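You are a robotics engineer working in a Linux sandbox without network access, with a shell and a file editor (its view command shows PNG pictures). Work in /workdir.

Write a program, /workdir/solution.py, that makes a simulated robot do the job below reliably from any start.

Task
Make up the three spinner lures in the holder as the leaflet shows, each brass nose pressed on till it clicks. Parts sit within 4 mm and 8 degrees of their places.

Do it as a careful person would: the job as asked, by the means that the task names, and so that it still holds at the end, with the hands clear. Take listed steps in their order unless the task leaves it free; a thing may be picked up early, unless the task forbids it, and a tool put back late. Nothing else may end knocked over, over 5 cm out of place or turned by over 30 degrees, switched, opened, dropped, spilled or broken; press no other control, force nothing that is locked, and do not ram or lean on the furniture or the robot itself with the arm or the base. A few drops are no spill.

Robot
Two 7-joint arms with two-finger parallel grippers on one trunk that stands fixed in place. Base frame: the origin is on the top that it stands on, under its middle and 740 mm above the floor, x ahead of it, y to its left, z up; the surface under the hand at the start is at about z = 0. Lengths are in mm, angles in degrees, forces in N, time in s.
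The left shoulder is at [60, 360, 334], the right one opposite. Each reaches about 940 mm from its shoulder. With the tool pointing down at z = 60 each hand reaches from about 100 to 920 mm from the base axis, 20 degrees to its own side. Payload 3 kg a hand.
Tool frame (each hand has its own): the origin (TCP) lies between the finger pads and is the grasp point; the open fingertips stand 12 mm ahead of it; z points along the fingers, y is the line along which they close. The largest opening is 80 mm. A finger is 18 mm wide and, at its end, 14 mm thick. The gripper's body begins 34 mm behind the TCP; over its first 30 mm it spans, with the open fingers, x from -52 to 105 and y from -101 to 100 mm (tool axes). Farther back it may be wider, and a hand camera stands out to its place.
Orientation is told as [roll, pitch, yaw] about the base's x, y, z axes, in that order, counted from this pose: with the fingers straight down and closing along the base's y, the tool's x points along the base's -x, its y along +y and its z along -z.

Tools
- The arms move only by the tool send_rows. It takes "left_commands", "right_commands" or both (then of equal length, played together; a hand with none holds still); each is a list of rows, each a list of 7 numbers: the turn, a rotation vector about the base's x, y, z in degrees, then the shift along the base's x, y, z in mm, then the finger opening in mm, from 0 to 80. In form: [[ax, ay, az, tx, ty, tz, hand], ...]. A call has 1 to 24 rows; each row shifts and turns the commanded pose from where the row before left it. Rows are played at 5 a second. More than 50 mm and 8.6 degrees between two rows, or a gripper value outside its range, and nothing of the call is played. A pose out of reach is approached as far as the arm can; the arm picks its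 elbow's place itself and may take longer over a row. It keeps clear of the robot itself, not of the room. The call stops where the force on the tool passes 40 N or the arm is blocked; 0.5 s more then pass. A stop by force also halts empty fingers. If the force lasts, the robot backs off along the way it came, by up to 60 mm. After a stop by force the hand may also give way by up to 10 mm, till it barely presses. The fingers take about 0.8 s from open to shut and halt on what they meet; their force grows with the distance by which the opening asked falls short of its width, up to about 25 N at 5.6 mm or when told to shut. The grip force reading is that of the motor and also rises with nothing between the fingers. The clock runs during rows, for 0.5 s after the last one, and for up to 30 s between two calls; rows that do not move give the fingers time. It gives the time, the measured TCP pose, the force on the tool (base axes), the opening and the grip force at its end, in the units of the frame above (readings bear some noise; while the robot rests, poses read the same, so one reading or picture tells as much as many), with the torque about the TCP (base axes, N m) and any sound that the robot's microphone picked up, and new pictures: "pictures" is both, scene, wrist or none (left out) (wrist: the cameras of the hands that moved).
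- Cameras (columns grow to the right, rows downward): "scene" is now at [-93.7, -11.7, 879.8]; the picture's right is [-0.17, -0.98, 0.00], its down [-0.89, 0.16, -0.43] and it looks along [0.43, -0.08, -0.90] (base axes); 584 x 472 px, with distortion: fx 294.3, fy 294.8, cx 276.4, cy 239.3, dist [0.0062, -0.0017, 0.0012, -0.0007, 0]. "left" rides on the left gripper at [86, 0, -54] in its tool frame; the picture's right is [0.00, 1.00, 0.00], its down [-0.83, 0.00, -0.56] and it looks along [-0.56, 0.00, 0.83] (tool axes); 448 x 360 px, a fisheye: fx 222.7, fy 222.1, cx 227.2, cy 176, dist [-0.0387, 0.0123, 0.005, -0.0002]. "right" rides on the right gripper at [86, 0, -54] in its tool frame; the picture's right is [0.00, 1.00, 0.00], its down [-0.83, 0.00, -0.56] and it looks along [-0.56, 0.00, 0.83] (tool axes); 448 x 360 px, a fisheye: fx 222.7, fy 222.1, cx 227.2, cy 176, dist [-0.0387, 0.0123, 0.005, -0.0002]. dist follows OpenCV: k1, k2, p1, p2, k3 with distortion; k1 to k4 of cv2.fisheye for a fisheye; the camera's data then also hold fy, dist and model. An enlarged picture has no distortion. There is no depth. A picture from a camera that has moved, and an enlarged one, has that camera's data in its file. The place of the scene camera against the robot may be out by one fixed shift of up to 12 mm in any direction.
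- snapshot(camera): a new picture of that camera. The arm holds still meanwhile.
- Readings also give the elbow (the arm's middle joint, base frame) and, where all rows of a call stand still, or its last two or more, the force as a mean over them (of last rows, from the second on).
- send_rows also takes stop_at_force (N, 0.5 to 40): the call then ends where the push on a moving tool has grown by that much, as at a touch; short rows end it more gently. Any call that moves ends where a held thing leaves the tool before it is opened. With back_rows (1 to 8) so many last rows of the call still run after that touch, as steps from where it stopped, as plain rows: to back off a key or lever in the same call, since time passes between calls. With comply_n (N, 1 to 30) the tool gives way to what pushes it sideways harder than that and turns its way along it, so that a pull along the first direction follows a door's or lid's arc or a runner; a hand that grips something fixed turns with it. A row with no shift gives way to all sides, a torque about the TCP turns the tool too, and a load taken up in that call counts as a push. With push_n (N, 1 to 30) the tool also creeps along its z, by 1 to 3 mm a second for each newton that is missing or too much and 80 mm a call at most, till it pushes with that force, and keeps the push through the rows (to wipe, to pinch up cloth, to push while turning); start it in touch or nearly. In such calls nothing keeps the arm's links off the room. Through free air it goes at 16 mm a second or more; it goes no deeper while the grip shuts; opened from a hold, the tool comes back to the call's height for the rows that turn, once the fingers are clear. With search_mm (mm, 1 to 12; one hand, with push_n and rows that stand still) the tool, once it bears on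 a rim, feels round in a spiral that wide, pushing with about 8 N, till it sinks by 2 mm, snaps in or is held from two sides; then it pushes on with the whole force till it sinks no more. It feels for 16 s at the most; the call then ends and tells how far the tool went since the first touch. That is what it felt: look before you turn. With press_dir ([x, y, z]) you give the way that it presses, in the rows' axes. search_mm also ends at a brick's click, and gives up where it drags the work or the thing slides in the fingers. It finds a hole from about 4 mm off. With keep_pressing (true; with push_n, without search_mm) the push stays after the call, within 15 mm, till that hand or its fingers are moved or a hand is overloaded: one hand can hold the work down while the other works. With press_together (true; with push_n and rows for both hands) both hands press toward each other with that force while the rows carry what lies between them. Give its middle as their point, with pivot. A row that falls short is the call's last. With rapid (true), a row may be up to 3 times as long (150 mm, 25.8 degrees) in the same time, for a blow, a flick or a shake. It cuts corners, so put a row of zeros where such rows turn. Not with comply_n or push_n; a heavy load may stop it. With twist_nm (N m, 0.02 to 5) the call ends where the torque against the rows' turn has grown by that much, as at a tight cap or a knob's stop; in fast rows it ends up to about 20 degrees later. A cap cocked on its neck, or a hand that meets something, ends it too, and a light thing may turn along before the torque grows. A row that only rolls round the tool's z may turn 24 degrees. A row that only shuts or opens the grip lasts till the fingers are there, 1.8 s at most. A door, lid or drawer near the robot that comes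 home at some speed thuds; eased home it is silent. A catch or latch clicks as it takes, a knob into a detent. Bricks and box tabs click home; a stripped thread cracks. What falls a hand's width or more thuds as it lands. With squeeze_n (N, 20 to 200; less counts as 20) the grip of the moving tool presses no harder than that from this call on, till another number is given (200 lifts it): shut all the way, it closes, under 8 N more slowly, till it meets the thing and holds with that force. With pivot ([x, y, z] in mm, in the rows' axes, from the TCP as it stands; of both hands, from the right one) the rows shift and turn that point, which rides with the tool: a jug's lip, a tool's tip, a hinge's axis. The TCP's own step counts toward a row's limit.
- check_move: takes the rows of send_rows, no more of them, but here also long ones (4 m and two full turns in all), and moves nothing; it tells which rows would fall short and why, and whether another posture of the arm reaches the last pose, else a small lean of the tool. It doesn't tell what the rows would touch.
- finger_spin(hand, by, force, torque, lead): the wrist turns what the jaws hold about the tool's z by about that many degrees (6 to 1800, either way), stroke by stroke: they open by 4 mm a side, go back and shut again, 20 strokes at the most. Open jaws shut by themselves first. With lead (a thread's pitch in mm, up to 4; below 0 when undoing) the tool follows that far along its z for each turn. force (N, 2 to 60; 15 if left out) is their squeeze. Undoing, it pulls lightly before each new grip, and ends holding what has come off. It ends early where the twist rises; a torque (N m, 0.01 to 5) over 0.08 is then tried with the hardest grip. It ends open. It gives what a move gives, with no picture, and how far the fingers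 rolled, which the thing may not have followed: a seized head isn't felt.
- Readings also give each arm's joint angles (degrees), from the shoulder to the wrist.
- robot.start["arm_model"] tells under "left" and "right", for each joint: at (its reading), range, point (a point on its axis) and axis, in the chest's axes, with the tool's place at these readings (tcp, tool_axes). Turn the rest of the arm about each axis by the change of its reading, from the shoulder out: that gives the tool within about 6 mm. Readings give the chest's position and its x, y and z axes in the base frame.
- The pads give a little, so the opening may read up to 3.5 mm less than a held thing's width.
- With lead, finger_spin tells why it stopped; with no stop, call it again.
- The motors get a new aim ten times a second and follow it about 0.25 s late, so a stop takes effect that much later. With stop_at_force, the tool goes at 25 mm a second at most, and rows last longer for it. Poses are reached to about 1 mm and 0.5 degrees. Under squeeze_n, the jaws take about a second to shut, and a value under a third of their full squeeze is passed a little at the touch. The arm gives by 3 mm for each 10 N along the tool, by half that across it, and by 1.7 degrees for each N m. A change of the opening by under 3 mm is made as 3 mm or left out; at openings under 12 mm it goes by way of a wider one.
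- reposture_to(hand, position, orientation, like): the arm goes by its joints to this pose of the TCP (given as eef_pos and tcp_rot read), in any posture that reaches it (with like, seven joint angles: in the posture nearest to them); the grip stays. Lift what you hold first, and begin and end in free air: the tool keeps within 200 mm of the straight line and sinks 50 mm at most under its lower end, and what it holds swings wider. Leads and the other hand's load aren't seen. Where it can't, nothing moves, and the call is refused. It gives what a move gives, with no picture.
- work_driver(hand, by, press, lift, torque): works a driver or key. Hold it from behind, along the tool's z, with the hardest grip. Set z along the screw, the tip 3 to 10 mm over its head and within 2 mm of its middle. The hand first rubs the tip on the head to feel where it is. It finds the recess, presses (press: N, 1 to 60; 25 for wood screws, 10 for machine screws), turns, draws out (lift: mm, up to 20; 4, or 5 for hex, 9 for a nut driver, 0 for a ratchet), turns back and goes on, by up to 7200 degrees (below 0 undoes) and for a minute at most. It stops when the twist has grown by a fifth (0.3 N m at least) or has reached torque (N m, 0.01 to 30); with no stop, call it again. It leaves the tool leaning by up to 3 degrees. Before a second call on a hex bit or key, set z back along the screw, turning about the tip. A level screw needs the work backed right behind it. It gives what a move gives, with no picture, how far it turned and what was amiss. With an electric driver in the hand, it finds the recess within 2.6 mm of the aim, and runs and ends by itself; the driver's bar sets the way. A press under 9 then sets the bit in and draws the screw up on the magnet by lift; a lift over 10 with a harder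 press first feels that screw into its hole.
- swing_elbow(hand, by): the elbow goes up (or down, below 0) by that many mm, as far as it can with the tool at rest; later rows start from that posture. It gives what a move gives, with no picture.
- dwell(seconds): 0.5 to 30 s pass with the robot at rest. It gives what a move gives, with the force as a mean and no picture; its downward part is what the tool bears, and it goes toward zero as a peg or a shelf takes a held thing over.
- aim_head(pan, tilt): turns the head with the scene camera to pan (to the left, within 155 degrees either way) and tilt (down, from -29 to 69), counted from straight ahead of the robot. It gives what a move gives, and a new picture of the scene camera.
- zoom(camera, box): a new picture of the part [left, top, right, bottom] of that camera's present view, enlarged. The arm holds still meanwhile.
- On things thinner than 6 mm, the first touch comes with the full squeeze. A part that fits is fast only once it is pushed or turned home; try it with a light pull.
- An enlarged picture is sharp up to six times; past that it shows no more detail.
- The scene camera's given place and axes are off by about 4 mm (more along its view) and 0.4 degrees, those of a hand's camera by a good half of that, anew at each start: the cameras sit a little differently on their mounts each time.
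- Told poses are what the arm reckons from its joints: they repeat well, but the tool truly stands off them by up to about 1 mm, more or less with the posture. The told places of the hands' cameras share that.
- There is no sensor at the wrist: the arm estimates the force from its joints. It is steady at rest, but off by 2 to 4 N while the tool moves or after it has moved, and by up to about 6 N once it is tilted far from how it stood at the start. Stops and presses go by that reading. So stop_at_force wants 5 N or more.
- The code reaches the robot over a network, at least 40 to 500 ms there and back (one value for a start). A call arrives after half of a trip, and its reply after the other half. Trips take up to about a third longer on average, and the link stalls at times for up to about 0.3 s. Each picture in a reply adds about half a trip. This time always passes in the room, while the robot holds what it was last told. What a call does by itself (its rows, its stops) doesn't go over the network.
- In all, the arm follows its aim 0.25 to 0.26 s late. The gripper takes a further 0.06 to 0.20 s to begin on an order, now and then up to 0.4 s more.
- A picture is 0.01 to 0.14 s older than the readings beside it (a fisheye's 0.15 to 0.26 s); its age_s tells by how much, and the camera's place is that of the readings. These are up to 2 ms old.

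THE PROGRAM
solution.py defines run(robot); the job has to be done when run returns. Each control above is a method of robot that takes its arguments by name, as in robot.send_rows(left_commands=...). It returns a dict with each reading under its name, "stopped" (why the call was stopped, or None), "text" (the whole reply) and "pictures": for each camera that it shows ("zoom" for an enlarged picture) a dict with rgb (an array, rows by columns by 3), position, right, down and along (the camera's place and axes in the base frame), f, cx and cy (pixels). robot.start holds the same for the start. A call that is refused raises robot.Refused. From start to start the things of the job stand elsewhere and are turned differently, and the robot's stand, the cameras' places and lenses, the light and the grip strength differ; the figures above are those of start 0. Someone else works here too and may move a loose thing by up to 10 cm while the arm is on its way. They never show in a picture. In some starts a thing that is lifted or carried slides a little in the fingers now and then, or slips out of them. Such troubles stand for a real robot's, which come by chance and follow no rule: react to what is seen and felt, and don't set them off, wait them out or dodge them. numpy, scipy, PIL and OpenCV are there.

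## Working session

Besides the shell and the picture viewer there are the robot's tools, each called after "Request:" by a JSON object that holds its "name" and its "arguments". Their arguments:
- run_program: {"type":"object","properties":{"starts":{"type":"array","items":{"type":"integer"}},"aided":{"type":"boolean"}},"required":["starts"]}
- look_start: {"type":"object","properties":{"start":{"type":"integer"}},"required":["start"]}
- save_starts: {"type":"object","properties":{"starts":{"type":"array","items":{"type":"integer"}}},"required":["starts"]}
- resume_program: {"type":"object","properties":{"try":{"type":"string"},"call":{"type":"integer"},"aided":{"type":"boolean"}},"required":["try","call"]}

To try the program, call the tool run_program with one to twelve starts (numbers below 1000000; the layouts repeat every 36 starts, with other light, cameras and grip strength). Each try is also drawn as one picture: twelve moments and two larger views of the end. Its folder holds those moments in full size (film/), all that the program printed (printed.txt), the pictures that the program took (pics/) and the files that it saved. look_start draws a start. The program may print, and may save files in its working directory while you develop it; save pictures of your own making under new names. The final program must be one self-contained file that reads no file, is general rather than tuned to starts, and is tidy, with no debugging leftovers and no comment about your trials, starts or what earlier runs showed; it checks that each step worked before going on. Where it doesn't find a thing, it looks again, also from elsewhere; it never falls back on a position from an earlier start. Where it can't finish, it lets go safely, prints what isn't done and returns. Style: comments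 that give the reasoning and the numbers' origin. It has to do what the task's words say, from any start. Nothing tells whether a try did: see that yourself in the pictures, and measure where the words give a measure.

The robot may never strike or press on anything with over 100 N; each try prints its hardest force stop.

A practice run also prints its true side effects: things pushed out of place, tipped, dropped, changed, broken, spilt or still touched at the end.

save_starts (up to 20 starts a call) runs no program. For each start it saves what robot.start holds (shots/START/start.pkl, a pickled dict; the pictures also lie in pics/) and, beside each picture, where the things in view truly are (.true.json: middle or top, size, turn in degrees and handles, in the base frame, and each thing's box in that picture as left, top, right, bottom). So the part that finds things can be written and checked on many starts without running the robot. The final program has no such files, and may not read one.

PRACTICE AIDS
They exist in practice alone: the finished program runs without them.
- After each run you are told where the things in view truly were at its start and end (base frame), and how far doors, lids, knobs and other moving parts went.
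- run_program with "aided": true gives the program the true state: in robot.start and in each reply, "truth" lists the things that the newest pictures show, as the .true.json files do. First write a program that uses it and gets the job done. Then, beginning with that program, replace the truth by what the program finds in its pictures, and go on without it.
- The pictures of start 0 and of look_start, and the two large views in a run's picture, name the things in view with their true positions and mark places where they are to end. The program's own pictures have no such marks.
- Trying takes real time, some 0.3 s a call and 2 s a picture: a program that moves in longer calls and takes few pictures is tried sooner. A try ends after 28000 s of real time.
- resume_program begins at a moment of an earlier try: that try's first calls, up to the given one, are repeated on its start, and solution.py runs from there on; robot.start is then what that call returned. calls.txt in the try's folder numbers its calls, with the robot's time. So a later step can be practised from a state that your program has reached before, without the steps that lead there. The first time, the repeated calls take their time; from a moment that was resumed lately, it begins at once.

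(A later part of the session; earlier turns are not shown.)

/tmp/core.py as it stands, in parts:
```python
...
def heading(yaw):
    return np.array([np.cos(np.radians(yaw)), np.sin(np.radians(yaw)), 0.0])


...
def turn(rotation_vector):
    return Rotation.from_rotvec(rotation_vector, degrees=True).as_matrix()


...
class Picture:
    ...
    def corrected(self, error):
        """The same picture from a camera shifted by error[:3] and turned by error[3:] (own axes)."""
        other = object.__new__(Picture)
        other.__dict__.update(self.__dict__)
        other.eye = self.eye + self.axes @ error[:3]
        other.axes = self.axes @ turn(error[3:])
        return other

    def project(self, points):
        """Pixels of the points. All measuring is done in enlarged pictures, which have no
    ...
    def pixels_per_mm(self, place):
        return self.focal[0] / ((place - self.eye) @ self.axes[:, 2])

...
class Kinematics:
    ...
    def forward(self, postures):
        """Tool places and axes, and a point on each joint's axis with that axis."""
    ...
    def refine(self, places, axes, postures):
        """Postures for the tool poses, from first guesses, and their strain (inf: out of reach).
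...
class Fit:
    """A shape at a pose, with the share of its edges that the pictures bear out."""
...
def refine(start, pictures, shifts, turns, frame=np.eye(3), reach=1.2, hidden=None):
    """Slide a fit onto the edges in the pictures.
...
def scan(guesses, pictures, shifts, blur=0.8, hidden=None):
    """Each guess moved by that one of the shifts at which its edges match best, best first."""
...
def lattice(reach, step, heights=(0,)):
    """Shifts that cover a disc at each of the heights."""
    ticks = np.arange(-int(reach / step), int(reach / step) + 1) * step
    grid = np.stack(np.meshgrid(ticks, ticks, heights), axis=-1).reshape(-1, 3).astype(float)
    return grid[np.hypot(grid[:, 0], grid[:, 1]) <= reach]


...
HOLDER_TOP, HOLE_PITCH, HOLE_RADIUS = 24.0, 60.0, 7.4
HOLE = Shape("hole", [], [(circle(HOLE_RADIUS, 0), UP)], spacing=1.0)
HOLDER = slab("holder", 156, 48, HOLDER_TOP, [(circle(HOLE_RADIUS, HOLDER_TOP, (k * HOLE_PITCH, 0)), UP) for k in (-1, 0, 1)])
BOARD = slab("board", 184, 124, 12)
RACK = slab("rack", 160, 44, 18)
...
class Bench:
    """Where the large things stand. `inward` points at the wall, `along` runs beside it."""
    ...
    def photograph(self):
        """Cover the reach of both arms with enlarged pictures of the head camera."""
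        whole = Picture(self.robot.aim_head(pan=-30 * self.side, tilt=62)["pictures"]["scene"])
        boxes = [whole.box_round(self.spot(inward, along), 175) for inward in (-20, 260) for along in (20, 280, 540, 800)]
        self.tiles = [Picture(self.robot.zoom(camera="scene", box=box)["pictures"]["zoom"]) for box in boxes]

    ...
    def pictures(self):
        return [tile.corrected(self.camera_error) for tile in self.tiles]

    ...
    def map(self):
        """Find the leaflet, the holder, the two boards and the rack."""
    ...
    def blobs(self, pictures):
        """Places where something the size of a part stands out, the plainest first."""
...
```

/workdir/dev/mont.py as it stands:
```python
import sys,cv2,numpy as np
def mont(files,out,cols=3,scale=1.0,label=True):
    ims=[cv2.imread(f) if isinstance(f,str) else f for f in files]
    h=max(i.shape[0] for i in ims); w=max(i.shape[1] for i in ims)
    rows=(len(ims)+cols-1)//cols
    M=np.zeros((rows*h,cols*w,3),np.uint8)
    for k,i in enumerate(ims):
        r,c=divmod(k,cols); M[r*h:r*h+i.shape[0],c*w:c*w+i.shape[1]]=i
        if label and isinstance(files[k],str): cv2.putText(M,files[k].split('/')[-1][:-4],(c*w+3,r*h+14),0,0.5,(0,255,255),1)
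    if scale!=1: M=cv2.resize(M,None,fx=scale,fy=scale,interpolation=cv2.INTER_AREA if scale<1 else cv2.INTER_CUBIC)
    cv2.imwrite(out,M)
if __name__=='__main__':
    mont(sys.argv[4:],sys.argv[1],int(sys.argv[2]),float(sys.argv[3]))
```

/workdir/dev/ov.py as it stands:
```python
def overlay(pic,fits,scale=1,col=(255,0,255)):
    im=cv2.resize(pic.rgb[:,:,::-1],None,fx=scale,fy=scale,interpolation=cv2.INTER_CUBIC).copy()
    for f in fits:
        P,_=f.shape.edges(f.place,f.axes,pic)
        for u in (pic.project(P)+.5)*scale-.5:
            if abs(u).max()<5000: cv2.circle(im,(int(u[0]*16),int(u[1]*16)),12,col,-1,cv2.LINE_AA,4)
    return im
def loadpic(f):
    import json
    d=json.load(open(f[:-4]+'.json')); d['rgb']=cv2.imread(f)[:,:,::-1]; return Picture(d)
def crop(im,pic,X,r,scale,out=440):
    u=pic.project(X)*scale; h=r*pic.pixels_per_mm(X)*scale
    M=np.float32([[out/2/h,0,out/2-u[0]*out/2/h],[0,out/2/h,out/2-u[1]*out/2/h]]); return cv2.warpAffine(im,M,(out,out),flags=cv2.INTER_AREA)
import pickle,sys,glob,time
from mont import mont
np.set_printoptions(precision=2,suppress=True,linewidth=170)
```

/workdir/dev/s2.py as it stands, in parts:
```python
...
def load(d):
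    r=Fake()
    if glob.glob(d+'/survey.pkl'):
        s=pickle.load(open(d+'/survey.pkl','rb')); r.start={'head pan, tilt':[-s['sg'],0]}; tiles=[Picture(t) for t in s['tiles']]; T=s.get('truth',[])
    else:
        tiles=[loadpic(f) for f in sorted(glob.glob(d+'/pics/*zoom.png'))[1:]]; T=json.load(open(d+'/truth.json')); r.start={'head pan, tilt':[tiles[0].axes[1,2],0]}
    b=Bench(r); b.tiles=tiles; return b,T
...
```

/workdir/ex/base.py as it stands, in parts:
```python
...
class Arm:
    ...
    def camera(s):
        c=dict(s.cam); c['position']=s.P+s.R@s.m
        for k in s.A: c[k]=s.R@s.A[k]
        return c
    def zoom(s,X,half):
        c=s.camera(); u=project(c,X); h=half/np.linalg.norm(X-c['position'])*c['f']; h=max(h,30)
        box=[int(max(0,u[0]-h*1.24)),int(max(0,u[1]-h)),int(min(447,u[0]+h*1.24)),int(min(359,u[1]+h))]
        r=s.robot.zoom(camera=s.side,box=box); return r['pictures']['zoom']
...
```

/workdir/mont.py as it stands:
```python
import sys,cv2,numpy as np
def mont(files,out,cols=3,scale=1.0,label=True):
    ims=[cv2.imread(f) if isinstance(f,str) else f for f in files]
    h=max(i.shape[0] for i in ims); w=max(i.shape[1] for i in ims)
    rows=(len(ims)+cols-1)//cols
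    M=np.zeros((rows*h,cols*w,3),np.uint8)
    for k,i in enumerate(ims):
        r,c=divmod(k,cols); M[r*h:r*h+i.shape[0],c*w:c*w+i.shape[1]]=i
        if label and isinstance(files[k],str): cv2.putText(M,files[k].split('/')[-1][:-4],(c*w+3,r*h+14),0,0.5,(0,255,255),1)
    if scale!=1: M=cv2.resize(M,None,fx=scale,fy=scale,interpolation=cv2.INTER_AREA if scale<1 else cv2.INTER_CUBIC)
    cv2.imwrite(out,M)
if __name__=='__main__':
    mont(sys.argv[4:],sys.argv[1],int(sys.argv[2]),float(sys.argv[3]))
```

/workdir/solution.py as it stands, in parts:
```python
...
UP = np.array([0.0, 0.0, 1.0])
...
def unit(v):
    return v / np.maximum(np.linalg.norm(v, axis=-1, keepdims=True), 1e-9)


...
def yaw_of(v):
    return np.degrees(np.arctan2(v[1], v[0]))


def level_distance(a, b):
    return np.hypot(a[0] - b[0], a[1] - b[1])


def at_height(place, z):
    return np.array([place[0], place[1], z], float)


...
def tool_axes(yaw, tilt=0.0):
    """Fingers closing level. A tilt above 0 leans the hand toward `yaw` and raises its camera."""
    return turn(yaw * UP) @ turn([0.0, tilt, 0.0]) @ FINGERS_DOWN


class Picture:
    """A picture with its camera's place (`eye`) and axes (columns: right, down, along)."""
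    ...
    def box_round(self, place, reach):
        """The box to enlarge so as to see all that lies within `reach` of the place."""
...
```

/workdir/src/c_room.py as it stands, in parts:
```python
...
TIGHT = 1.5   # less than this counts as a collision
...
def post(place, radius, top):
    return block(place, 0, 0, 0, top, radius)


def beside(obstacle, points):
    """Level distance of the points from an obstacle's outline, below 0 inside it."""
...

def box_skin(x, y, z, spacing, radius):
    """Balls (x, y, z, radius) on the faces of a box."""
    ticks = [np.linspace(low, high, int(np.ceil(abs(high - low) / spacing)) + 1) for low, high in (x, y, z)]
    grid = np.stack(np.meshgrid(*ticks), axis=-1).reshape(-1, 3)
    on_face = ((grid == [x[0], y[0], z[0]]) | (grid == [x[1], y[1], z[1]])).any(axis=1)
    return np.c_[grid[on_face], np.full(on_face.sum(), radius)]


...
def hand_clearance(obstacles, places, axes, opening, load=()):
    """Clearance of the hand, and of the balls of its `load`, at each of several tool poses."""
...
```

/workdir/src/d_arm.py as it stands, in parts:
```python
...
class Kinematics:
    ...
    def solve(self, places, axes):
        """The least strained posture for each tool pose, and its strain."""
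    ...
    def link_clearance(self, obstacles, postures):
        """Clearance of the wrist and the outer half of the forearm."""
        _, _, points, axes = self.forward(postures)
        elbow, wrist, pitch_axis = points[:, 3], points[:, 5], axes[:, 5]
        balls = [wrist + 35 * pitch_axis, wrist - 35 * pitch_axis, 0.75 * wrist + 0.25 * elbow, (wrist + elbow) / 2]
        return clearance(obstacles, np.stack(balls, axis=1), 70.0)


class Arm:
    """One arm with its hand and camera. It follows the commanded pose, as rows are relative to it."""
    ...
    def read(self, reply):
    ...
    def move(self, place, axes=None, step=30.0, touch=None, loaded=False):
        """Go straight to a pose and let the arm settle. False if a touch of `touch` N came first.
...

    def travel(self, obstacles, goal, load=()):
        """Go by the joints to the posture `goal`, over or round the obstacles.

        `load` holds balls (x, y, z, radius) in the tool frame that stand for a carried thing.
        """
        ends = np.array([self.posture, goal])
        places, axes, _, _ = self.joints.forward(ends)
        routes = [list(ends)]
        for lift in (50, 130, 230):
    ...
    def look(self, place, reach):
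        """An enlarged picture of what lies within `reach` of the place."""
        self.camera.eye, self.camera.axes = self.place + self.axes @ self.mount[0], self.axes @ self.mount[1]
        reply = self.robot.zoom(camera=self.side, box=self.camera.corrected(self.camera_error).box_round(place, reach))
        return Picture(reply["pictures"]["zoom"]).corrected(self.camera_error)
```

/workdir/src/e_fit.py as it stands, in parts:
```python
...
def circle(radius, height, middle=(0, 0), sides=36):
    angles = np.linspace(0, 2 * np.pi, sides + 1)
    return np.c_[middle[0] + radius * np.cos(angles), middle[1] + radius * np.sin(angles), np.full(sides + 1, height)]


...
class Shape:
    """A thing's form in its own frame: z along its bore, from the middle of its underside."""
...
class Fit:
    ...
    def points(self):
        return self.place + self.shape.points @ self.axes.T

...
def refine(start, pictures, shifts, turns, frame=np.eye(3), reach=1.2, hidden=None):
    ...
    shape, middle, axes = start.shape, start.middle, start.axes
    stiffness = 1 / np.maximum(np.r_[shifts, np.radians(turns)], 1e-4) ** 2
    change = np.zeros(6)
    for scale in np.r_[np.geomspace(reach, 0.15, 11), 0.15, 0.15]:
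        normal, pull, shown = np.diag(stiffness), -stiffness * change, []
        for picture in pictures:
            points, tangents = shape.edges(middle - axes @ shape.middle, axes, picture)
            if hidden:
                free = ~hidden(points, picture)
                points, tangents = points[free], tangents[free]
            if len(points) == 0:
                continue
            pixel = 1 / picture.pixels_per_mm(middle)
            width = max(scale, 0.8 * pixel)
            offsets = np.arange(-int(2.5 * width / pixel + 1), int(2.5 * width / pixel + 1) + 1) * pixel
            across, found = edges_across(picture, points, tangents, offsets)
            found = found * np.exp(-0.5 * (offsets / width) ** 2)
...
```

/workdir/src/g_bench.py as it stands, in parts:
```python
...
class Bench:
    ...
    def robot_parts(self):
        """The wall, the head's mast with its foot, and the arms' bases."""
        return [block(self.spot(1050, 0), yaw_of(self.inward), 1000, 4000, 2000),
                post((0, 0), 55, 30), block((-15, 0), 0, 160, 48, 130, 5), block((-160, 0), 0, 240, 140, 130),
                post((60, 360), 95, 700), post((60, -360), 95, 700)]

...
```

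```bash
cd /workdir; df -h . | tail -1; python3 - <<'E'
import re
s=open('src/d_arm.py').read()
s=s.replace('''    def travel(self, obstacles, goal, load=()):''','''    def rate(self, obstacles, places, axes, opening, shifts=((0, 0, 0),)):
        """Postures for the tool poses, and a cost that grows with strain and tightness.

        The cost is inf where the arm cannot go, or the hand is not clear at each of the `shifts`,
        which are given in its own axes.
        """
        places, axes = np.asarray(places), np.asarray(axes)
        room = np.min([hand_clearance(obstacles, places + axes @ shift, axes, opening) for shift in shifts], axis=0)
        postures, cost, free = np.zeros((len(places), 7)), np.full(len(places), np.inf), room >= TIGHT
        if free.any():
            postures[free], strain = self.joints.solve(places[free], axes[free])
            room = np.minimum(room[free], self.joints.link_clearance(obstacles, postures[free]))
            cost[free] = np.where(room >= TIGHT, strain + 100 / np.maximum(room, TIGHT), np.inf)
        return postures, cost

    def travel(self, obstacles, goal, load=()):''')
open('src/d_arm.py','w').write(s)
s=open('src/c_room.py').read()
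s=s.replace('''def box_skin(''','''def covered_by(obstacles, place):
    """A test for points near the place that the obstacles hide from a camera."""
    near = [obstacle for obstacle in obstacles if beside(obstacle, place) < 130]

    def hidden(points, eye):
        rays = points[:, None] + np.arange(1.5, 110, 3)[:, None] * unit(eye - points)[:, None]
        blocked = np.zeros(len(points), bool)
        for obstacle in near:
            blocked |= ((beside(obstacle, rays) < 0) & (rays[..., 2] < obstacle[-1])).any(axis=1)
        return blocked

    return hidden


def box_skin(''')
open('src/c_room.py','w').write(s)
s=open('src/e_fit.py').read()
s=s.replace('hidden(points, picture)','hidden(points, picture.eye)')
open('src/e_fit.py','w').write(s)
E
cat > dev/d2.py <<'E'
import pickle, time
np.set_printoptions(precision=2,suppress=True,linewidth=160)
def enc(p): return dict(png=cv2.imencode('.png',p.rgb)[1],eye=p.eye,axes=p.axes,focal=p.focal,centre=p.centre)
class Spy:
    def __init__(s,robot): s.r=robot; s.T={}; s.start=robot.start; s.Refused=robot.Refused; s.n=0
    def __getattr__(s,k):
        def f(**kw):
            r=getattr(s.r,k)(**kw); s.n+=1
            for t in r.get('truth') or []: s.T[(t['name'],tuple(t['centre']))]=t
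            return r
        return f
HOLES = Shape("holes", [], [(circle(HOLE_RADIUS, 0, (k * HOLE_PITCH, 0)), UP) for k in (-1, 0, 1)], spacing=1.0)
def run(robot):
    robot=Spy(robot); D={}
    bench=Bench(robot)
    near,far=[Arm(robot,s) for s in (('right','left') if bench.side>0 else ('left','right'))]
    near.home,far.home=np.array([-60.,-10,0,125,0,65,0]),np.array([32.,-42,0,135,0,87,0])
    for arm in (far,near):
        arm.move(at_height(arm.place,400),step=45); arm.travel(bench.obstacles(),arm.home); print(arm.side,arm.place)
    bench.photograph(); bench.map(); blobs=bench.blobs(bench.pictures)
    whole=Picture(robot.snapshot(camera='scene')['pictures']['scene'])
    D['leaflet']=enc(Picture(robot.zoom(camera='scene',box=whole.box_round(bench.leaflet[0]+48*bench.behind_leaflet+130*UP,230))['pictures']['zoom']))
    D.update(side=bench.side,tiles=[enc(p) for p in bench.tiles],blobs=blobs,start={k:v for k,v in robot.start.items() if k!='pictures'},
             holder=(bench.holder.place,bench.holder.axes),rack=(bench.rack.place,bench.rack.axes),boards=[(b.place,b.axes) for b in bench.boards],leaf=bench.leaflet,cal={},looks=[])
    racked=[bench.rack.place+k*52*bench.rack.axes[:,0] for k in (-1,0,1)]
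    obstacles=bench.obstacles()+[post(p,14,94) for p in racked]+[post(p,23,30) for s,p in blobs if s>.15]
    active=[None]
    def use(arm):
        if active[0] not in (None,arm): active[0].travel(obstacles,active[0].home)
        active[0]=arm
    def views(arm,target,yaws,tilts,dists,spread,obs):
        grid=list(itertools.product(yaws,tilts,dists))
        axes=np.array([tool_axes(y,t) for y,t,_ in grid]); d=np.array([g[2] for g in grid],float)
        places=target-axes[:,:,2]*d[:,None]
        post_,cost=arm.rate(obstacles,places,axes,80,[(0,-spread-6,6),(0,spread+6,6)])
        hid=covered_by(obs,target); ring=target+circle(9,3,sides=6)[:6]
        for i in np.flatnonzero(np.isfinite(cost)):
            cost[i]+=.4*d[i]+.04*np.abs(post_[i]-arm.posture).sum()+sum(60*hid(ring,places[i]+axes[i]@(arm.mount[0]+[0,k*spread,0])).mean() for k in(-1,1))
        return [(cost[i],arm,post_[i],places[i],axes[i],grid[i]) for i in np.flatnonzero(np.isfinite(cost))]
    def go(cands):
        for c in sorted(cands,key=lambda c:c[0])[:3]:
            try: use(c[1]); c[1].travel(obstacles,c[2]); return c
            except Setback as e: print('  setback',e,c[5])
    mid=at_height(bench.holder.place,HOLDER_TOP)
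    for arm in (near,far):
        D['cal'][arm.side]=[]
        for yaw in range(0,360,60):
            y0=yaw_of(bench.inward)+yaw
            c=go(views(arm,mid,[y0-15,y0,y0+15],[-25,-12,0,15,30],[60,90],0,[]))
            print('cal',arm.side,yaw,c and (round(c[0]),c[5],c[2]))
            if c: D['cal'][arm.side].append(enc(arm.look(mid,85)))
    targets=[(1,at_height(p,50),55) for p in racked]+[(s,p,36) for s,p in blobs[:16] if s>.1]
    for s,p,reach in sorted(targets,key=lambda t:t[1]@bench.along):
        t0=time.time()
        obs=[o for o in obstacles if level_distance(o,p)>22 or o[2+2]>0]
        c=go([v for arm in (far,near) for v in views(arm,p,range(0,360,30),[-15,0,15,30],[55,85,125],28,obs)])
        print('look',round(s,2),np.array([p@bench.inward,p@bench.along]),c and (c[1].side,round(c[0]),c[5]),round(time.time()-t0,1))
        if c:
            arm=c[1]; pics=[]
            try:
                for k in (-1,1):
                    arm.move(c[3]+k*28*c[4][:,1],c[4]); pics.append(enc(arm.look(p,reach)))
                D['looks'].append(dict(side=arm.side,place=p,strength=s,pics=pics))
            except Setback as e: print('  setback',e)
    use(None)
    D['truth']=list(robot.T.values()); pickle.dump(D,open('data.pkl','wb')); print('calls',robot.n,len(D['truth']))
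E
cat src/[a-g]_*.py dev/d2.py > solution.py
```

```text
/dev/vda        252G  1.7G   80G   2% /
```

Request:
{"name": "run_program", "arguments": {"starts": [111,112], "aided": true}}

```text
start 111: the program ran to its end; ended at 196 s after 142 calls; force stops 0; side effects: none; picture: runs/016_start111/film.png
truly, at the start (base frame, mm): yellow lure body middle [477.0, -181.0, 49.0], turned -46.0 degrees; big red bead middle [557.0, -218.0, 7.0], turned 47.0 degrees; gold propeller middle [211.0, 140.0, 5.0], turned -19.0 degrees; green lure body middle [405.0, -106.0, 49.0], turned -46.0 degrees; big orange bead middle [326.0, 22.0, 7.0], turned -94.0 degrees; silver propeller middle [454.0, -467.0, 17.0], turned 178.0 degrees; small white bead middle [596.0, -249.0, 6.0], turned 115.0 degrees; blue lure body middle [441.0, -144.0, 49.0], turned -46.0 degrees; big pink bead middle [687.0, -339.0, 7.0], turned 70.0 degrees; gold propeller middle [492.0, -116.0, 5.0], turned 122.0 degrees; small yellow bead middle [252.0, -229.0, 6.0], turned 18.0 degrees; brass nose middle [493.0, -524.0, 19.0], turned 62.0 degrees; brass nose middle [371.0, -186.0, 6.0], turned -51.0 degrees; brass nose middle [330.0, -283.0, 7.0], turned 106.0 degrees; leaflet middle [645.0, -57.0, 133.0], turned -49.0 degrees; bead board middle [484.0, -440.0, 9.0], turned -79.0 degrees
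truly, at the end (base frame, mm): yellow lure body middle [477.0, -181.0, 49.0], turned -46.0 degrees; big red bead middle [557.0, -218.0, 7.0], turned 47.0 degrees; gold propeller middle [211.0, 140.0, 5.0], turned -19.0 degrees; green lure body middle [405.0, -106.0, 49.0], turned -46.0 degrees; big orange bead middle [326.0, 22.0, 7.0], turned -94.0 degrees; silver propeller middle [510.0, -482.0, 17.0], turned -178.0 degrees; small white bead middle [596.0, -249.0, 6.0], turned 115.0 degrees; blue lure body middle [441.0, -144.0, 49.0], turned -46.0 degrees; big pink bead middle [687.0, -339.0, 7.0], turned 70.0 degrees; gold propeller middle [492.0, -116.0, 5.0], turned 122.0 degrees; small yellow bead middle [252.0, -229.0, 6.0], turned 18.0 degrees; brass nose middle [491.0, -523.0, 18.0], turned 151.0 degrees; brass nose middle [371.0, -186.0, 6.0], turned -51.0 degrees; brass nose middle [330.0, -283.0, 7.0], turned 106.0 degrees
19,  -1.64,  33.09,  -2.05]))
cal right 60 (44, (np.float64(90.0), 15, 60), array([ 29.87,   1.3 ,  -0.08, 162.85, -30.08,  26.61, -31.98]))
  setback no clear way for the right arm (np.float64(180.0), -12, 60)
  setback no clear way for the right arm (np.float64(165.0), -12, 60)
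  setback no clear way for the right arm (np.float64(150.0), -12, 60)
cal right 120 None
  setback no clear way for the right arm (np.float64(210.0), -12, 60)
  setback no clear way for the right arm (np.float64(225.0), -12, 60)
  setback no clear way for the right arm (np.float64(210.0), -25, 90)
cal right 180 None
cal right 240 (45, (np.float64(300.0), 30, 60), array([ 12.63,   4.65,   0.16, 159.62,  51.69,  37.48,  25.2 ]))
  setback no clear way for the right arm (np.float64(360.0), 15, 60)
  setback no clear way for the right arm (np.float64(345.0), 15, 60)
  setback no clear way for the right arm (np.float64(330.0), 15, 60)
cal right 300 None
cal left 0 (42, (np.float64(30.0), 0, 60), array([ 64.31,  36.48,  -0.42, 104.82,   0.39,  38.7 ,  93.66]))
cal left 60 (42, (np.float64(120.0), 0, 60), array([  63.68,   36.48,    0.26,  104.83,   -0.25,   38.7 , -175.92]))
cal left 120 (32, (np.float64(150.0), 0, 60), array([  64.13,   36.48,   -0.21,  104.82,    0.2 ,   38.7 , -146.2 ]))
cal left 180 (33, (np.float64(210.0), 0, 60), array([ 63.19,  36.49,   0.77, 104.8 ,  -0.74,  38.71, -85.61]))
cal left 240 (33, (np.float64(270.0), 0, 60), array([ 64.21,  36.49,  -0.31, 104.79,   0.29,  38.71, -26.27]))
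cal left 300 (34, (np.float64(330.0), 0, 60), array([ 63.28,  36.49,   0.67, 104.8 ,  -0.64,  38.71,  34.32]))
look 0.43 [246.  50.] ('left', 34, (300, 30, 55)) 4.5
look 0.3 [-43.5 138.5] ('left', 66, (0, 30, 125)) 2.1
look 0.47 [243.  213.5] ('left', 34, (0, 0, 55)) 2.4
look 0.42 [ 13.5 338. ] ('left', 36, (0, 15, 55)) 3.8
look 1 [208.72 360.72] ('left', 43, (0, 0, 85)) 3.8
look 0.46 [126.  390.5] ('left', 36, (210, 0, 55)) 5.6
look 1 [207.7  412.71] ('left', 43, (210, 0, 85)) 1.9
look 0.45 [262.5 431. ] ('left', 48, (210, 15, 85)) 2.7
look 0.47 [ 28.5 435.5] ('left', 32, (210, 0, 55)) 3.2
look 1 [206.67 464.7 ] ('left', 43, (240, 0, 85)) 2.1
look 0.48 [237.  546.5] ('left', 45, (180, 15, 85)) 2.2
look 0.33 [241.5 597.5] ('right', 36, (30, 0, 55)) 8.8
look 0.1 [126.  606.5] ('right', 31, (0, 15, 55)) 2.9
look 0.42 [-10.5 657.5] ('right', 31, (330, 15, 55)) 3.2
look 0.48 [243.  723.5] ('right', 34, (60, 0, 55)) 6.1
look 0.51 [-28.5 726.5] ('right', 32, (30, 0, 55)) 3.8
calls 142 22

start 112: the program ran to its end; ended at 195 s after 136 calls; force stops 0; side effects: none; picture: runs/016_start112/film.png
truly, at the start (base frame, mm): yellow lure body middle [389.0, 100.0, 49.0], turned -118.0 degrees; gold propeller middle [504.0, 112.0, 5.0], turned 170.0 degrees; small black bead middle [356.0, 393.0, 6.0], turned 94.0 degrees; green lure body middle [438.0, 192.0, 49.0], turned -118.0 degrees; big orange bead middle [535.0, 326.0, 19.0], turned -72.0 degrees; silver propeller middle [285.0, 84.0, 11.0], turned 169.0 degrees; blue lure body middle [414.0, 146.0, 49.0], turned -118.0 degrees; big pink bead middle [264.0, 253.0, 7.0], turned -159.0 degrees; gold propeller middle [598.0, 274.0, 17.0], turned 0.0 degrees; small yellow bead middle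 [512.0, 472.0, 6.0], turned 106.0 degrees; brass nose middle [255.0, 139.0, 7.0], turned -14.0 degrees; brass nose middle [555.0, 182.0, 19.0], turned 65.0 degrees; brass nose middle [319.0, -7.0, 7.0], turned -104.0 degrees; leaflet middle [584.0, -34.0, 133.0], turned -127.0 degrees; lure body rack middle [414.0, 146.0, 9.0], turned -118.0 degrees; bead board middle [573.0, 285.0, 9.0], turned -131.0 degrees
truly, at the end (base frame, mm): yellow lure body middle [389.0, 100.0, 49.0], turned -118.0 degrees; gold propeller middle [504.0, 112.0, 5.0], turned 170.0 degrees; small black bead middle [356.0, 393.0, 6.0], turned 94.0 degrees; green lure body middle [438.0, 192.0, 49.0], turned -118.0 degrees; big orange bead middle [535.0, 326.0, 19.0], turned -72.0 degrees; silver propeller middle [285.0, 84.0, 11.0], turned 169.0 degrees; small white bead middle [104.0, -50.0, 6.0], turned 65.0 degrees; blue lure body middle [414.0, 146.0, 49.0], turned -118.0 degrees; big pink bead middle [264.0, 253.0, 7.0], turned -159.0 degrees; gold propeller middle [598.0, 274.0, 17.0], turned 0.0 degrees; small yellow bead middle [512.0, 472.0, 6.0], turned 106.0 degrees; brass nose middle [255.0, 139.0, 7.0], turned -14.0 degrees; brass nose middle [555.0, 182.0, 19.0], turned 65.0 degrees; brass nose middle [319.0, -7.0, 7.0], turned -104.0 degrees
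ft [308.8 790.6 365.1]
cal left 0 (40, (np.float64(-30.0), 15, 60), array([ 26.91,   4.86,  -0.24, 156.48,  -1.53,  33.65,  -1.98]))
cal left 60 (36, (np.float64(0.0), 15, 60), array([ 24.23,   4.4 ,  -0.3 , 157.37,  11.3 ,  32.5 ,  13.6 ]))
  setback no clear way for the left arm (np.float64(75.0), 30, 60)
cal left 120 (50, (np.float64(90.0), 30, 60), array([ 17.2 ,   1.69,   0.12, 164.62,  82.78,  28.76,  28.  ]))
cal left 180 (44, (np.float64(150.0), 15, 60), array([ 40.11,   6.78,  -0.96, 156.1 , 135.71,  -3.21,  53.1 ]))
  setback no clear way for the left arm (np.float64(180.0), -12, 60)
  setback no clear way for the left arm (np.float64(195.0), -12, 60)
  setback no clear way for the left arm (np.float64(210.0), -12, 60)
cal left 240 None
  setback no clear way for the left arm (np.float64(255.0), -25, 60)
  setback no clear way for the left arm (np.float64(270.0), 30, 90)
  setback no clear way for the left arm (np.float64(255.0), 15, 60)
cal left 300 None
cal right 0 (42, (np.float64(-30.0), 0, 60), array([ 63.46,  36.34,  -0.4 , 105.11,   0.38,  38.55,  92.85]))
cal right 60 (32, (np.float64(0.0), 0, 60), array([ 62.99,  36.34,   0.1 , 105.12,  -0.09,  38.54,  63.15]))
cal right 120 (37, (np.float64(90.0), 15, 60), array([ 65.44,  45.09,  -0.31,  86.93,  -6.82,  61.82, -20.83]))
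cal right 180 (33, (np.float64(120.0), 15, 60), array([ 66.99,  41.83,  -0.19,  93.7 , -14.58,  54.48, -43.61]))
cal right 240 (36, (np.float64(180.0), 0, 60), array([  63.84,   36.35,   -0.82,  105.1 ,    0.78,   38.55, -117.41]))
cal right 300 (38, (np.float64(255.0), -25, 60), array([  64.65,   56.33,    0.18,   66.37,   -4.48,   81.98, -188.6 ]))
look 0.31 [172.5  36.5] ('left', 38, (300, 15, 55)) 14.2
look 0.47 [268.5 149. ] ('left', 31, (300, 0, 55)) 2.7
look 0.48 [235.5 225.5] ('left', 30, (300, 15, 55)) 1.8
look 0.33 [153.  261.5] ('left', 32, (270, 30, 55)) 2.8
look 0.47 [ 85.5 276.5] ('left', 37, (0, 30, 55)) 4.3
look 1 [212.15 348.1 ] ('left', 43, (330, 0, 85)) 3.2
look 0.45 [ 15.  366.5] ('left', 35, (330, 30, 55)) 1.8
look 1 [196.72 397.76] ('left', 42, (330, 15, 85)) 3.5
look 0.43 [283.5 437. ] ('left', 31, (330, 0, 55)) 2.2
look 1 [181.29 447.42] ('left', 43, (330, 0, 85)) 2.4
look 0.31 [-19.5 525.5] ('left', 32, (0, 30, 55)) 2.0
look 0.46 [279.  531.5] ('left', 44, (330, 0, 85)) 2.1
look 0.47 [157.5 618.5] ('left', 31, (330, 15, 55)) 3.5
look 0.4 [238.5 626. ] ('left', 30, (330, 0, 55)) 3.7
look 0.45 [ 33. 695.] ('left', 32, (0, 15, 55)) 4.5
calls 136 21
```

```bash
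cd /workdir; head -20 runs/016_start111/printed.txt; cat > dev/lib.py <<'E'
import pickle,sys,glob,time,json,os
sys.path.insert(0,'/workdir/dev')
import numpy as np
from mont import mont
np.set_printoptions(precision=2,suppress=True,linewidth=170)
exec(''.join(open(f).read() for f in sorted(glob.glob('/workdir/src/*.py')))); exec(open('/workdir/dev/ov.py').read())
def dec(d):
    p=object.__new__(Picture); p.rgb=cv2.imdecode(d['png'],1); p.eye,p.axes,p.focal,p.centre=d['eye'],d['axes'],d['focal'],d['centre']; p.fisheye=False; p.edge_maps={}; return p
class FakeRobot:
    Refused=RuntimeError
    def __init__(s,start): s.start=dict(start); s.start['pictures']={k:dict(rgb=np.zeros((360,448,3),np.uint8),position=[0,0,0],right=[1,0,0],down=[0,1,0],along=[0,0,1],f=222,cx=224,cy=180) for k in('left','right')}
def loadrun(d,cls=None):
    D=pickle.load(open(d+'/data.pkl','rb')); r=FakeRobot(D['start']); b=(cls or Bench)(r)
    b.tiles=[dec(t) for t in D['tiles']]; b.holder=Fit(HOLDER,*D['holder']); b.rack=Fit(RACK,*D['rack']); b.boards=[Fit(BOARD,*x) for x in D['boards']]; b.leaflet=D['leaf']
    return D,r,b
E
cat > dev/t1.py <<'E'
exec(open('dev/lib.py').read())
D,r,b=loadrun('runs/016_start111')
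arm=Arm(r,'right'); print(arm.joints.limits.T)
racked=[b.rack.place+k*52*b.rack.axes[:,0] for k in (-1,0,1)]
obs=b.obstacles()+[post(p,14,94) for p in racked]+[post(p,23,30) for s,p in D['blobs'] if s>.15]
q0=np.array([12.63,4.65,0.16,159.62,51.69,37.48,25.2]); mid=at_height(b.holder.place,24)
for yaw,t in((345,15),(180,-12)):
  A=tool_axes(yaw,t); q,c=arm.rate(obs,[mid-60*A[:,2]],[A],80); print(q,c)
  ends=np.array([q0,q[0]]); pl,ax,_,_=arm.joints.forward(ends)
  for lift in (0,50,130,230):
    ra,s=arm.joints.refine(pl+lift*UP,ax,ends); P=np.linspace(*ra,12); w,wa,_,_=arm.joints.forward(P)
    print(lift,s,ra,hand_clearance(obs,w,wa,80),arm.joints.link_clearance(obs,P),sep='\n  ')
E
python3 dev/t1.py
```

```text
left [335.7 187.9 479.3]
right [ 308.  -791.5  364.8]
cal right 0 (42, (np.float64(30.0), 15, 60), array([ 26.69,   3.71,  -0.23, 158.19,  -1.64,  33.09,  -2.05]))
cal right 60 (44, (np.float64(90.0), 15, 60), array([ 29.87,   1.3 ,  -0.08, 162.85, -30.08,  26.61, -31.98]))
  setback no clear way for the right arm (np.float64(180.0), -12, 60)
  setback no clear way for the right arm (np.float64(165.0), -12, 60)
  setback no clear way for the right arm (np.float64(150.0), -12, 60)
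cal right 120 None
  setback no clear way for the right arm (np.float64(210.0), -12, 60)
  setback no clear way for the right arm (np.float64(225.0), -12, 60)
  setback no clear way for the right arm (np.float64(210.0), -25, 90)
cal right 180 None
cal right 240 (45, (np.float64(300.0), 30, 60), array([ 12.63,   4.65,   0.16, 159.62,  51.69,  37.48,  25.2 ]))
  setback no clear way for the right arm (np.float64(360.0), 15, 60)
  setback no clear way for the right arm (np.float64(345.0), 15, 60)
  setback no clear way for the right arm (np.float64(330.0), 15, 60)
cal right 300 None
cal left 0 (42, (np.float64(30.0), 0, 60), array([ 64.31,  36.48,  -0.42, 104.82,   0.39,  38.7 ,  93.66]))
cal left 60 (42, (np.float64(120.0), 0, 60), array([  63.68,   36.48,    0.26,  104.83,   -0.25,   38.7 , -175.92]))
cal left 120 (32, (np.float64(150.0), 0, 60), array([  64.13,   36.48,   -0.21,  104.82,    0.2 ,   38.7 , -146.2 ]))
[[-164.  -99. -164.    6. -164.  -33. -209.]
 [ 164.   99.  164.  174.  164.  179.  119.]]
[[ 22.47   2.61   0.25 160.28  18.26  30.35  20.88]] [13.75]
0
  [7.69 7.02]
  [[ 12.79   4.65   0.01 159.62  51.7   37.49  25.19]
 [ 22.72   2.61   0.01 160.28  18.28  30.35  20.86]]
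  [15.   15.   13.99  9.69  6.13  4.56  7.34 15.   15.   15.   15.   15.  ]
  [15. 15. 15. 15. 15. 15. 15. 15. 15. 15. 15. 15.]
50
  [9.53 7.32]
  [[ 10.96  -6.22  -0.07 161.79  42.97  43.87  34.32]
 [ 21.61  -7.55  -0.04 160.75  13.94  39.79  24.82]]
  [15. 15. 15. 15. 15. 15. 15. 15. 15. 15. 15. 15.]
  [-0.35 -0.44 -0.53 -0.62 -0.71 -0.8  -0.9  -1.   -1.1  -1.2  -1.3  -1.41]
130
  [8.69 4.61]
  [[  8.56 -20.99  -0.39 161.23  33.53  56.79  45.29]
 [ 20.72 -20.7   -0.27 158.11  10.41  55.35  28.59]]
  [15. 15. 15. 15. 15. 15. 15. 15. 15. 15. 15. 15.]
  [-46.79 -46.09 -45.4  -44.71 -44.03 -43.35 -42.67 -41.99 -41.32 -40.65 -39.99 -39.32]
230
  [1.94 0.45]
  [[  6.37 -32.66  -0.56 154.65  28.15  73.32  54.04]
 [ 20.02 -30.51  -0.34 149.93   8.69  73.18  31.31]]
  [15. 15. 15. 15. 15. 15. 15. 15. 15. 15. 15. 15.]
  [-81.49 -80.15 -78.83 -77.5  -76.17 -74.85 -73.52 -72.2  -70.89 -69.57 -68.26 -66.94]
[[  24.46    1.9     0.04  161.45   10.59   28.   -165.35]] [14.56]
0
  [7.69 7.88]
  [[  12.79    4.65    0.01  159.62   51.7    37.49   25.19]
 [  24.5     1.9     0.    161.45   10.59   28.   -165.35]]
  [15.   15.   15.   15.   15.   15.   15.    6.46  1.81  0.9  15.   15.  ]
  [15. 15. 15. 15. 15. 15. 15. 15. 15. 15. 15. 15.]
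50
  [9.53 8.07]
  [[  10.96   -6.22   -0.07  161.79   42.97   43.87   34.32]
 [  23.78   -8.43   -0.03  161.75    7.82   37.95 -162.9 ]]
  [15. 15. 15. 15. 15. 15. 15. 15. 15. 15. 15. 15.]
  [-0.35 -0.92 -1.49 -2.06 -2.64 -3.21 -3.79 -4.37 -4.96 -5.54 -6.13 -6.72]
130
  [8.69 5.21]
  [[   8.56  -20.99   -0.39  161.23   33.53   56.79   45.29]
 [  23.27  -21.72   -0.2   158.92    5.7    54.   -160.71]]
  [15. 15. 15. 15. 15. 15. 15. 15. 15. 15. 15. 15.]
  [-46.79 -46.58 -46.37 -46.17 -45.97 -45.78 -45.59 -45.4  -45.22 -45.04 -44.86 -44.69]
230
  [1.94 0.26]
  [[   6.37  -32.66   -0.56  154.65   28.15   73.32   54.04]
 [  22.88  -31.5    -0.24  150.54    4.71   72.11 -159.19]]
  [15. 15. 15. 15. 15. 15. 15. 15. 15. 15. 15. 15.]
  [-81.49 -80.6  -79.72 -78.85 -77.98 -77.11 -76.24 -75.38 -74.52 -73.67 -72.82 -71.97]
```

```bash
cd /workdir; sed -i 's/post((60, 360), 95, 700), post((60, -360), 95, 700)/post((60, 360), 95, 420), post((60, -360), 95, 420)/' src/g_bench.py; cat dev/mont.py; cat > dev/t2.py <<'E'
exec(open('dev/lib.py').read())
D,r,b=loadrun(sys.argv[1])
ims=[dec(p).rgb[:,:,::-1] for s in D['cal'].values() for p in s][:7]+[cv2.resize(dec(D['leaflet']).rgb[:,:,::-1],(448,448))]
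mont(ims,'v/m.png',4,1)
E
rm -f v/m.png; python3 dev/t2.py runs/016_start111
```

```text
import sys,cv2,numpy as np
def mont(files,out,cols=3,scale=1.0,label=True):
    ims=[cv2.imread(f) if isinstance(f,str) else f for f in files]
    h=max(i.shape[0] for i in ims); w=max(i.shape[1] for i in ims)
    rows=(len(ims)+cols-1)//cols
    M=np.zeros((rows*h,cols*w,3),np.uint8)
    for k,i in enumerate(ims):
        r,c=divmod(k,cols); M[r*h:r*h+i.shape[0],c*w:c*w+i.shape[1]]=i
        if label and isinstance(files[k],str): cv2.putText(M,files[k].split('/')[-1][:-4],(c*w+3,r*h+14),0,0.5,(0,255,255),1)
    if scale!=1: M=cv2.resize(M,None,fx=scale,fy=scale,interpolation=cv2.INTER_AREA if scale<1 else cv2.INTER_CUBIC)
    cv2.imwrite(out,M)
if __name__=='__main__':
    mont(sys.argv[4:],sys.argv[1],int(sys.argv[2]),float(sys.argv[3]))
```

View /workdir/v/m.png

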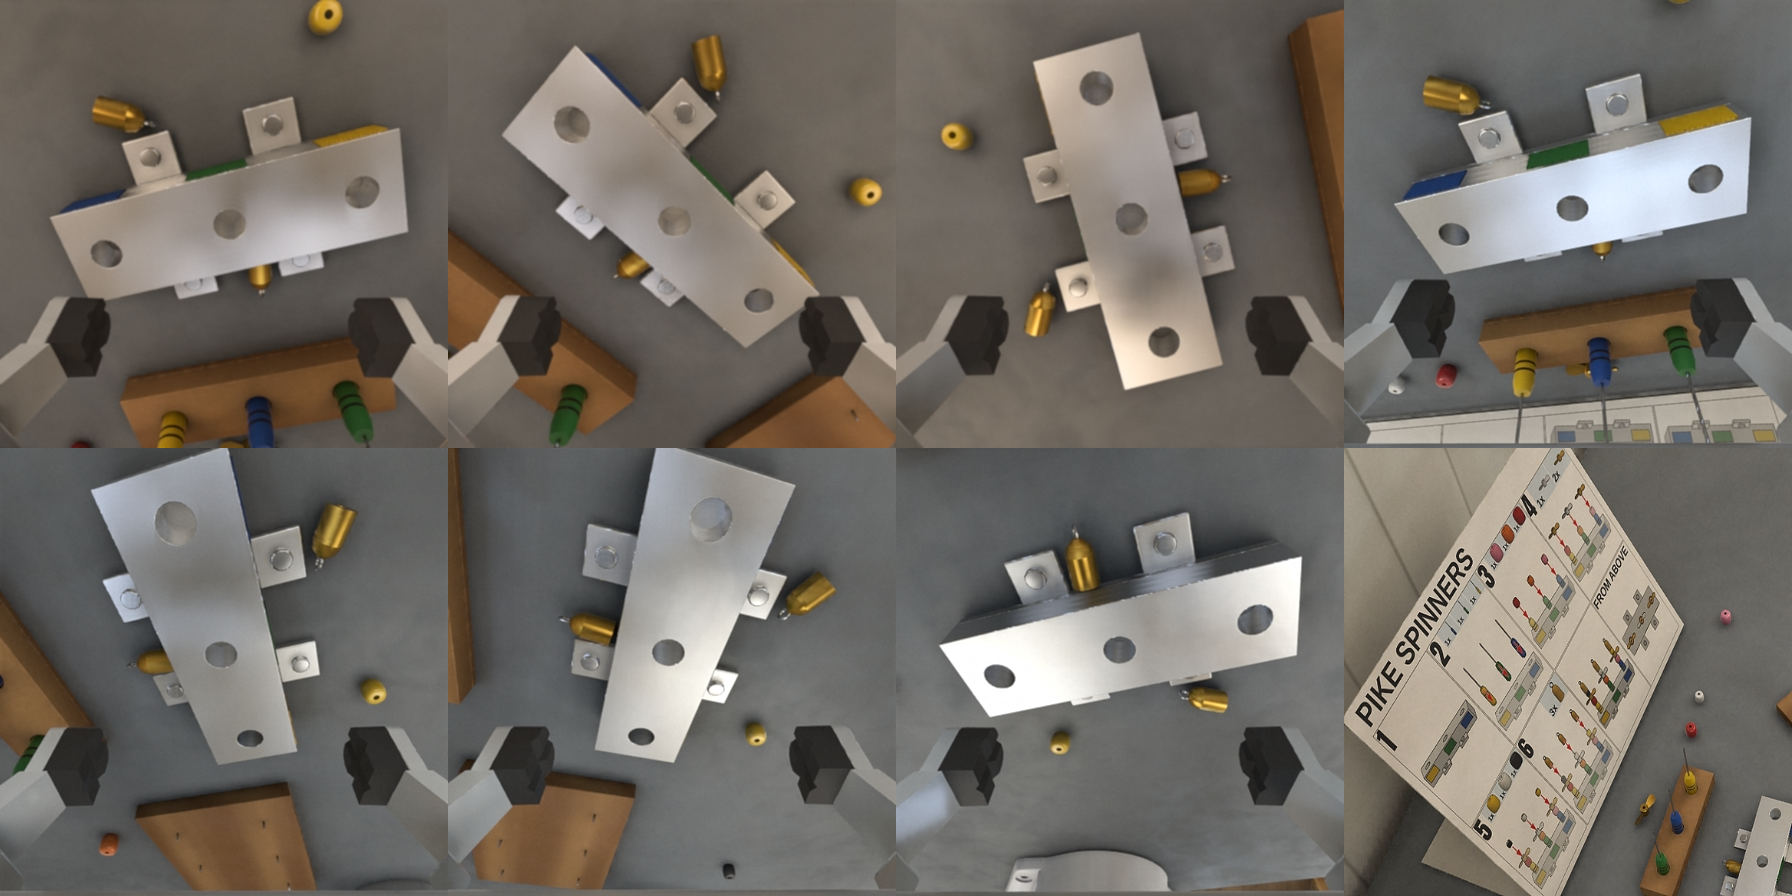

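```bash
cd /workdir; cat > dev/t3.py <<'E'
exec(open('dev/lib.py').read())
HOLES = Shape("holes", [], [(circle(HOLE_RADIUS, 0, (k * HOLE_PITCH, 0)), UP) for k in (-1, 0, 1)], spacing=1.0)
def sightings(holder,pictures,top=HOLDER_TOP):
    out=[]
    for index,picture in enumerate(pictures):
        guesses=[Fit(HOLES,at_height(holder.place,top),turn(y*UP)@holder.axes) for y in (-1.5,0,1.5)]
        g=scan(guesses,[picture],lattice(24,1),blur=1.2)[0]
        for k in (-1,0,1):
            start=Fit(HOLE,g.place+k*HOLE_PITCH*g.axes[:,0],np.eye(3))
            f=refine(scan([start],[picture],lattice(4,.5))[0],[picture],(2,2,0),(0,0,0))
            if f.share>.6: out.append((index,k,f.place,f.share))
    return out
def solve(holder,pictures,S,free):
    def res(v):
        err,(x,y,yaw,z,pitch),slack=v[:6],v[6:11],v[11:].reshape(-1,3)
        r=[err/[2.5,2.5,2.5,.25,.25,.25],slack.ravel()/.35,[(z-HOLDER_TOP)/(10 if free else .01),(pitch-60)/(.01)]]
        for i,k,seen,_ in S:
            p=pictures[i]; hole=np.array([x,y,z])+k*pitch*heading(yaw)+slack[i]
            r.append((p.corrected(err).project(hole)-p.project(seen))/p.pixels_per_mm(seen)/.12)
        return np.concatenate(r)
    v0=np.r_[np.zeros(6),holder.place[:2],yaw_of(holder.axes[:,0]),HOLDER_TOP,60,np.zeros(3*len(pictures))]
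    s=least_squares(res,v0); C=np.linalg.inv(s.jac.T@s.jac)
    return s.x,np.sqrt(np.diag(C)),s.fun[8+3*len(pictures):].std()*.12
if __name__=='__main__':
 for d in sys.argv[1:]:
  D,r,b=loadrun(d)
  for side,P in D['cal'].items():
    P=[dec(p) for p in P]; S=sightings(b.holder,P)
    for free in (0,1):
        x,sd,rms=solve(b.holder,P,S,free)
        print(d[-3:],side,len(P),len(S),'err',x[:6],'holder',x[6:10],'sd',sd[[0,1,2,6,7,9]],'rms %.2f slack %.2f'%(rms,x[11:].std()))
E
python3 dev/t3.py runs/016*
```

```text
111 right 3 9 err [-1.22 -0.36 -0.51  0.1  -0.07 -0.09] holder [ 346.55 -218.34  -45.29   24.  ] sd [0.53 0.49 0.25 0.24 0.24 0.01] rms 0.11 slack 0.26
111 right 3 9 err [-1.14 -0.7   1.04  0.1  -0.07 -0.09] holder [ 346.54 -218.13  -45.29   22.4 ] sd [0.54 0.65 1.95 0.24 0.35 2.  ] rms 0.11 slack 0.24
111 left 6 18 err [-0.28  3.16 -2.65  0.1  -0.    0.  ] holder [ 344.52 -218.7   -44.93   24.  ] sd [0.45 0.32 0.19 0.15 0.15 0.01] rms 0.05 slack 0.23
111 left 6 18 err [-0.28  1.08  0.46  0.12 -0.   -0.  ] holder [ 344.52 -218.7   -44.93   20.22] sd [0.45 1.38 2.01 0.15 0.15 2.44] rms 0.05 slack 0.23
112 left 4 12 err [1.77 0.51 3.25 0.04 0.08 0.02] holder [347.1  218.71  44.88  24.  ] sd [0.44 0.46 0.21 0.19 0.19 0.01] rms 0.03 slack 0.09
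112 left 4 12 err [1.78 0.81 2.16 0.04 0.09 0.02] holder [347.08 218.77  44.88  25.14] sd [0.44 0.61 1.4  0.2  0.21 1.46] rms 0.03 slack 0.10
112 right 6 18 err [-0.63 -0.36 -2.18 -0.33 -0.07  0.01] holder [345.21 219.51  44.99  24.  ] sd [0.4  0.27 0.18 0.15 0.15 0.01] rms 0.05 slack 0.17
112 right 6 18 err [-0.63  0.06 -2.79 -0.32 -0.07  0.03] holder [345.2  219.6   44.97  24.73] sd [0.4  0.55 0.71 0.15 0.19 0.83] rms 0.05 slack 0.15
```

```bash
cd /workdir; cat > dev/t4.py <<'E'
exec(open('dev/t3.py').read().split("if __name__")[0])
D,r,b=loadrun(sys.argv[1])
ims=[dec(l['pics'][0]).rgb[:,:,::-1] for l in D['looks']]
mont(ims,'v/m.png',6,.7)
for t in D['truth']: print(t['name'],t['centre'],t['yaw'],t['tilt'],t['foot_top_z'],t['size'])
E
rm -f v/m.png; python3 dev/t4.py runs/016_start112
```

```text
yellow lure body [389.0, 100.0, 49.0] -118.0 0 [4.0, 94.0] [14.0, 14.0, 90.0]
gold propeller [504.0, 112.0, 5.0] 170.0 0 [0.0, 10.0] [44.0, 11.0, 10.0]
small black bead [356.0, 393.0, 6.0] 94.0 0 [0.0, 11.0] [13.0, 13.0, 11.0]
green lure body [438.0, 192.0, 49.0] -118.0 0 [4.0, 94.0] [14.0, 14.0, 90.0]
big orange bead [535.0, 326.0, 19.0] -72.0 0 [12.0, 26.0] [16.0, 16.0, 14.0]
silver propeller [285.0, 84.0, 11.0] 169.0 80 [-4.0, 26.0] [44.0, 11.0, 10.0]
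blue lure body [414.0, 146.0, 49.0] -118.0 0 [4.0, 94.0] [14.0, 14.0, 90.0]
big pink bead [264.0, 253.0, 7.0] -159.0 0 [0.0, 14.0] [16.0, 16.0, 14.0]
gold propeller [598.0, 274.0, 17.0] 0.0 0 [12.0, 22.0] [44.0, 11.0, 10.0]
small yellow bead [512.0, 472.0, 6.0] 106.0 0 [0.0, 11.0] [13.0, 13.0, 11.0]
brass nose [255.0, 139.0, 7.0] -14.0 90 [0.0, 14.0] [14.0, 14.0, 27.0]
brass nose [555.0, 182.0, 19.0] 65.0 90 [12.0, 26.0] [14.0, 14.0, 27.0]
brass nose [319.0, -7.0, 7.0] -104.0 90 [0.0, 14.0] [14.0, 14.0, 27.0]
leaflet [584.0, -34.0, 133.0] -127.0 0 [0.0, 265.0] [420.0, 193.0, 265.0]
bead board [573.0, 285.0, 9.0] -131.0 0 [0.0, 18.0] [184.0, 124.0, 18.0]
small white bead [141.0, -90.0, 6.0] 71.0 0 [0.0, 11.0] [13.0, 13.0, 11.0]
big red bead [288.0, -80.0, 7.0] 177.0 0 [0.0, 14.0] [16.0, 16.0, 14.0]
lure body rack [414.0, 146.0, 9.0] -118.0 0 [0.0, 18.0] [160.0, 44.0, 18.0]
bead board [196.0, 31.0, 9.0] -135.0 0 [0.0, 18.0] [184.0, 124.0, 18.0]
small white bead [107.0, -53.0, 6.0] 66.0 0 [0.0, 11.0] [13.0, 13.0, 11.0]
small white bead [104.0, -50.0, 6.0] 65.0 0 [0.0, 11.0] [13.0, 13.0, 11.0]
```

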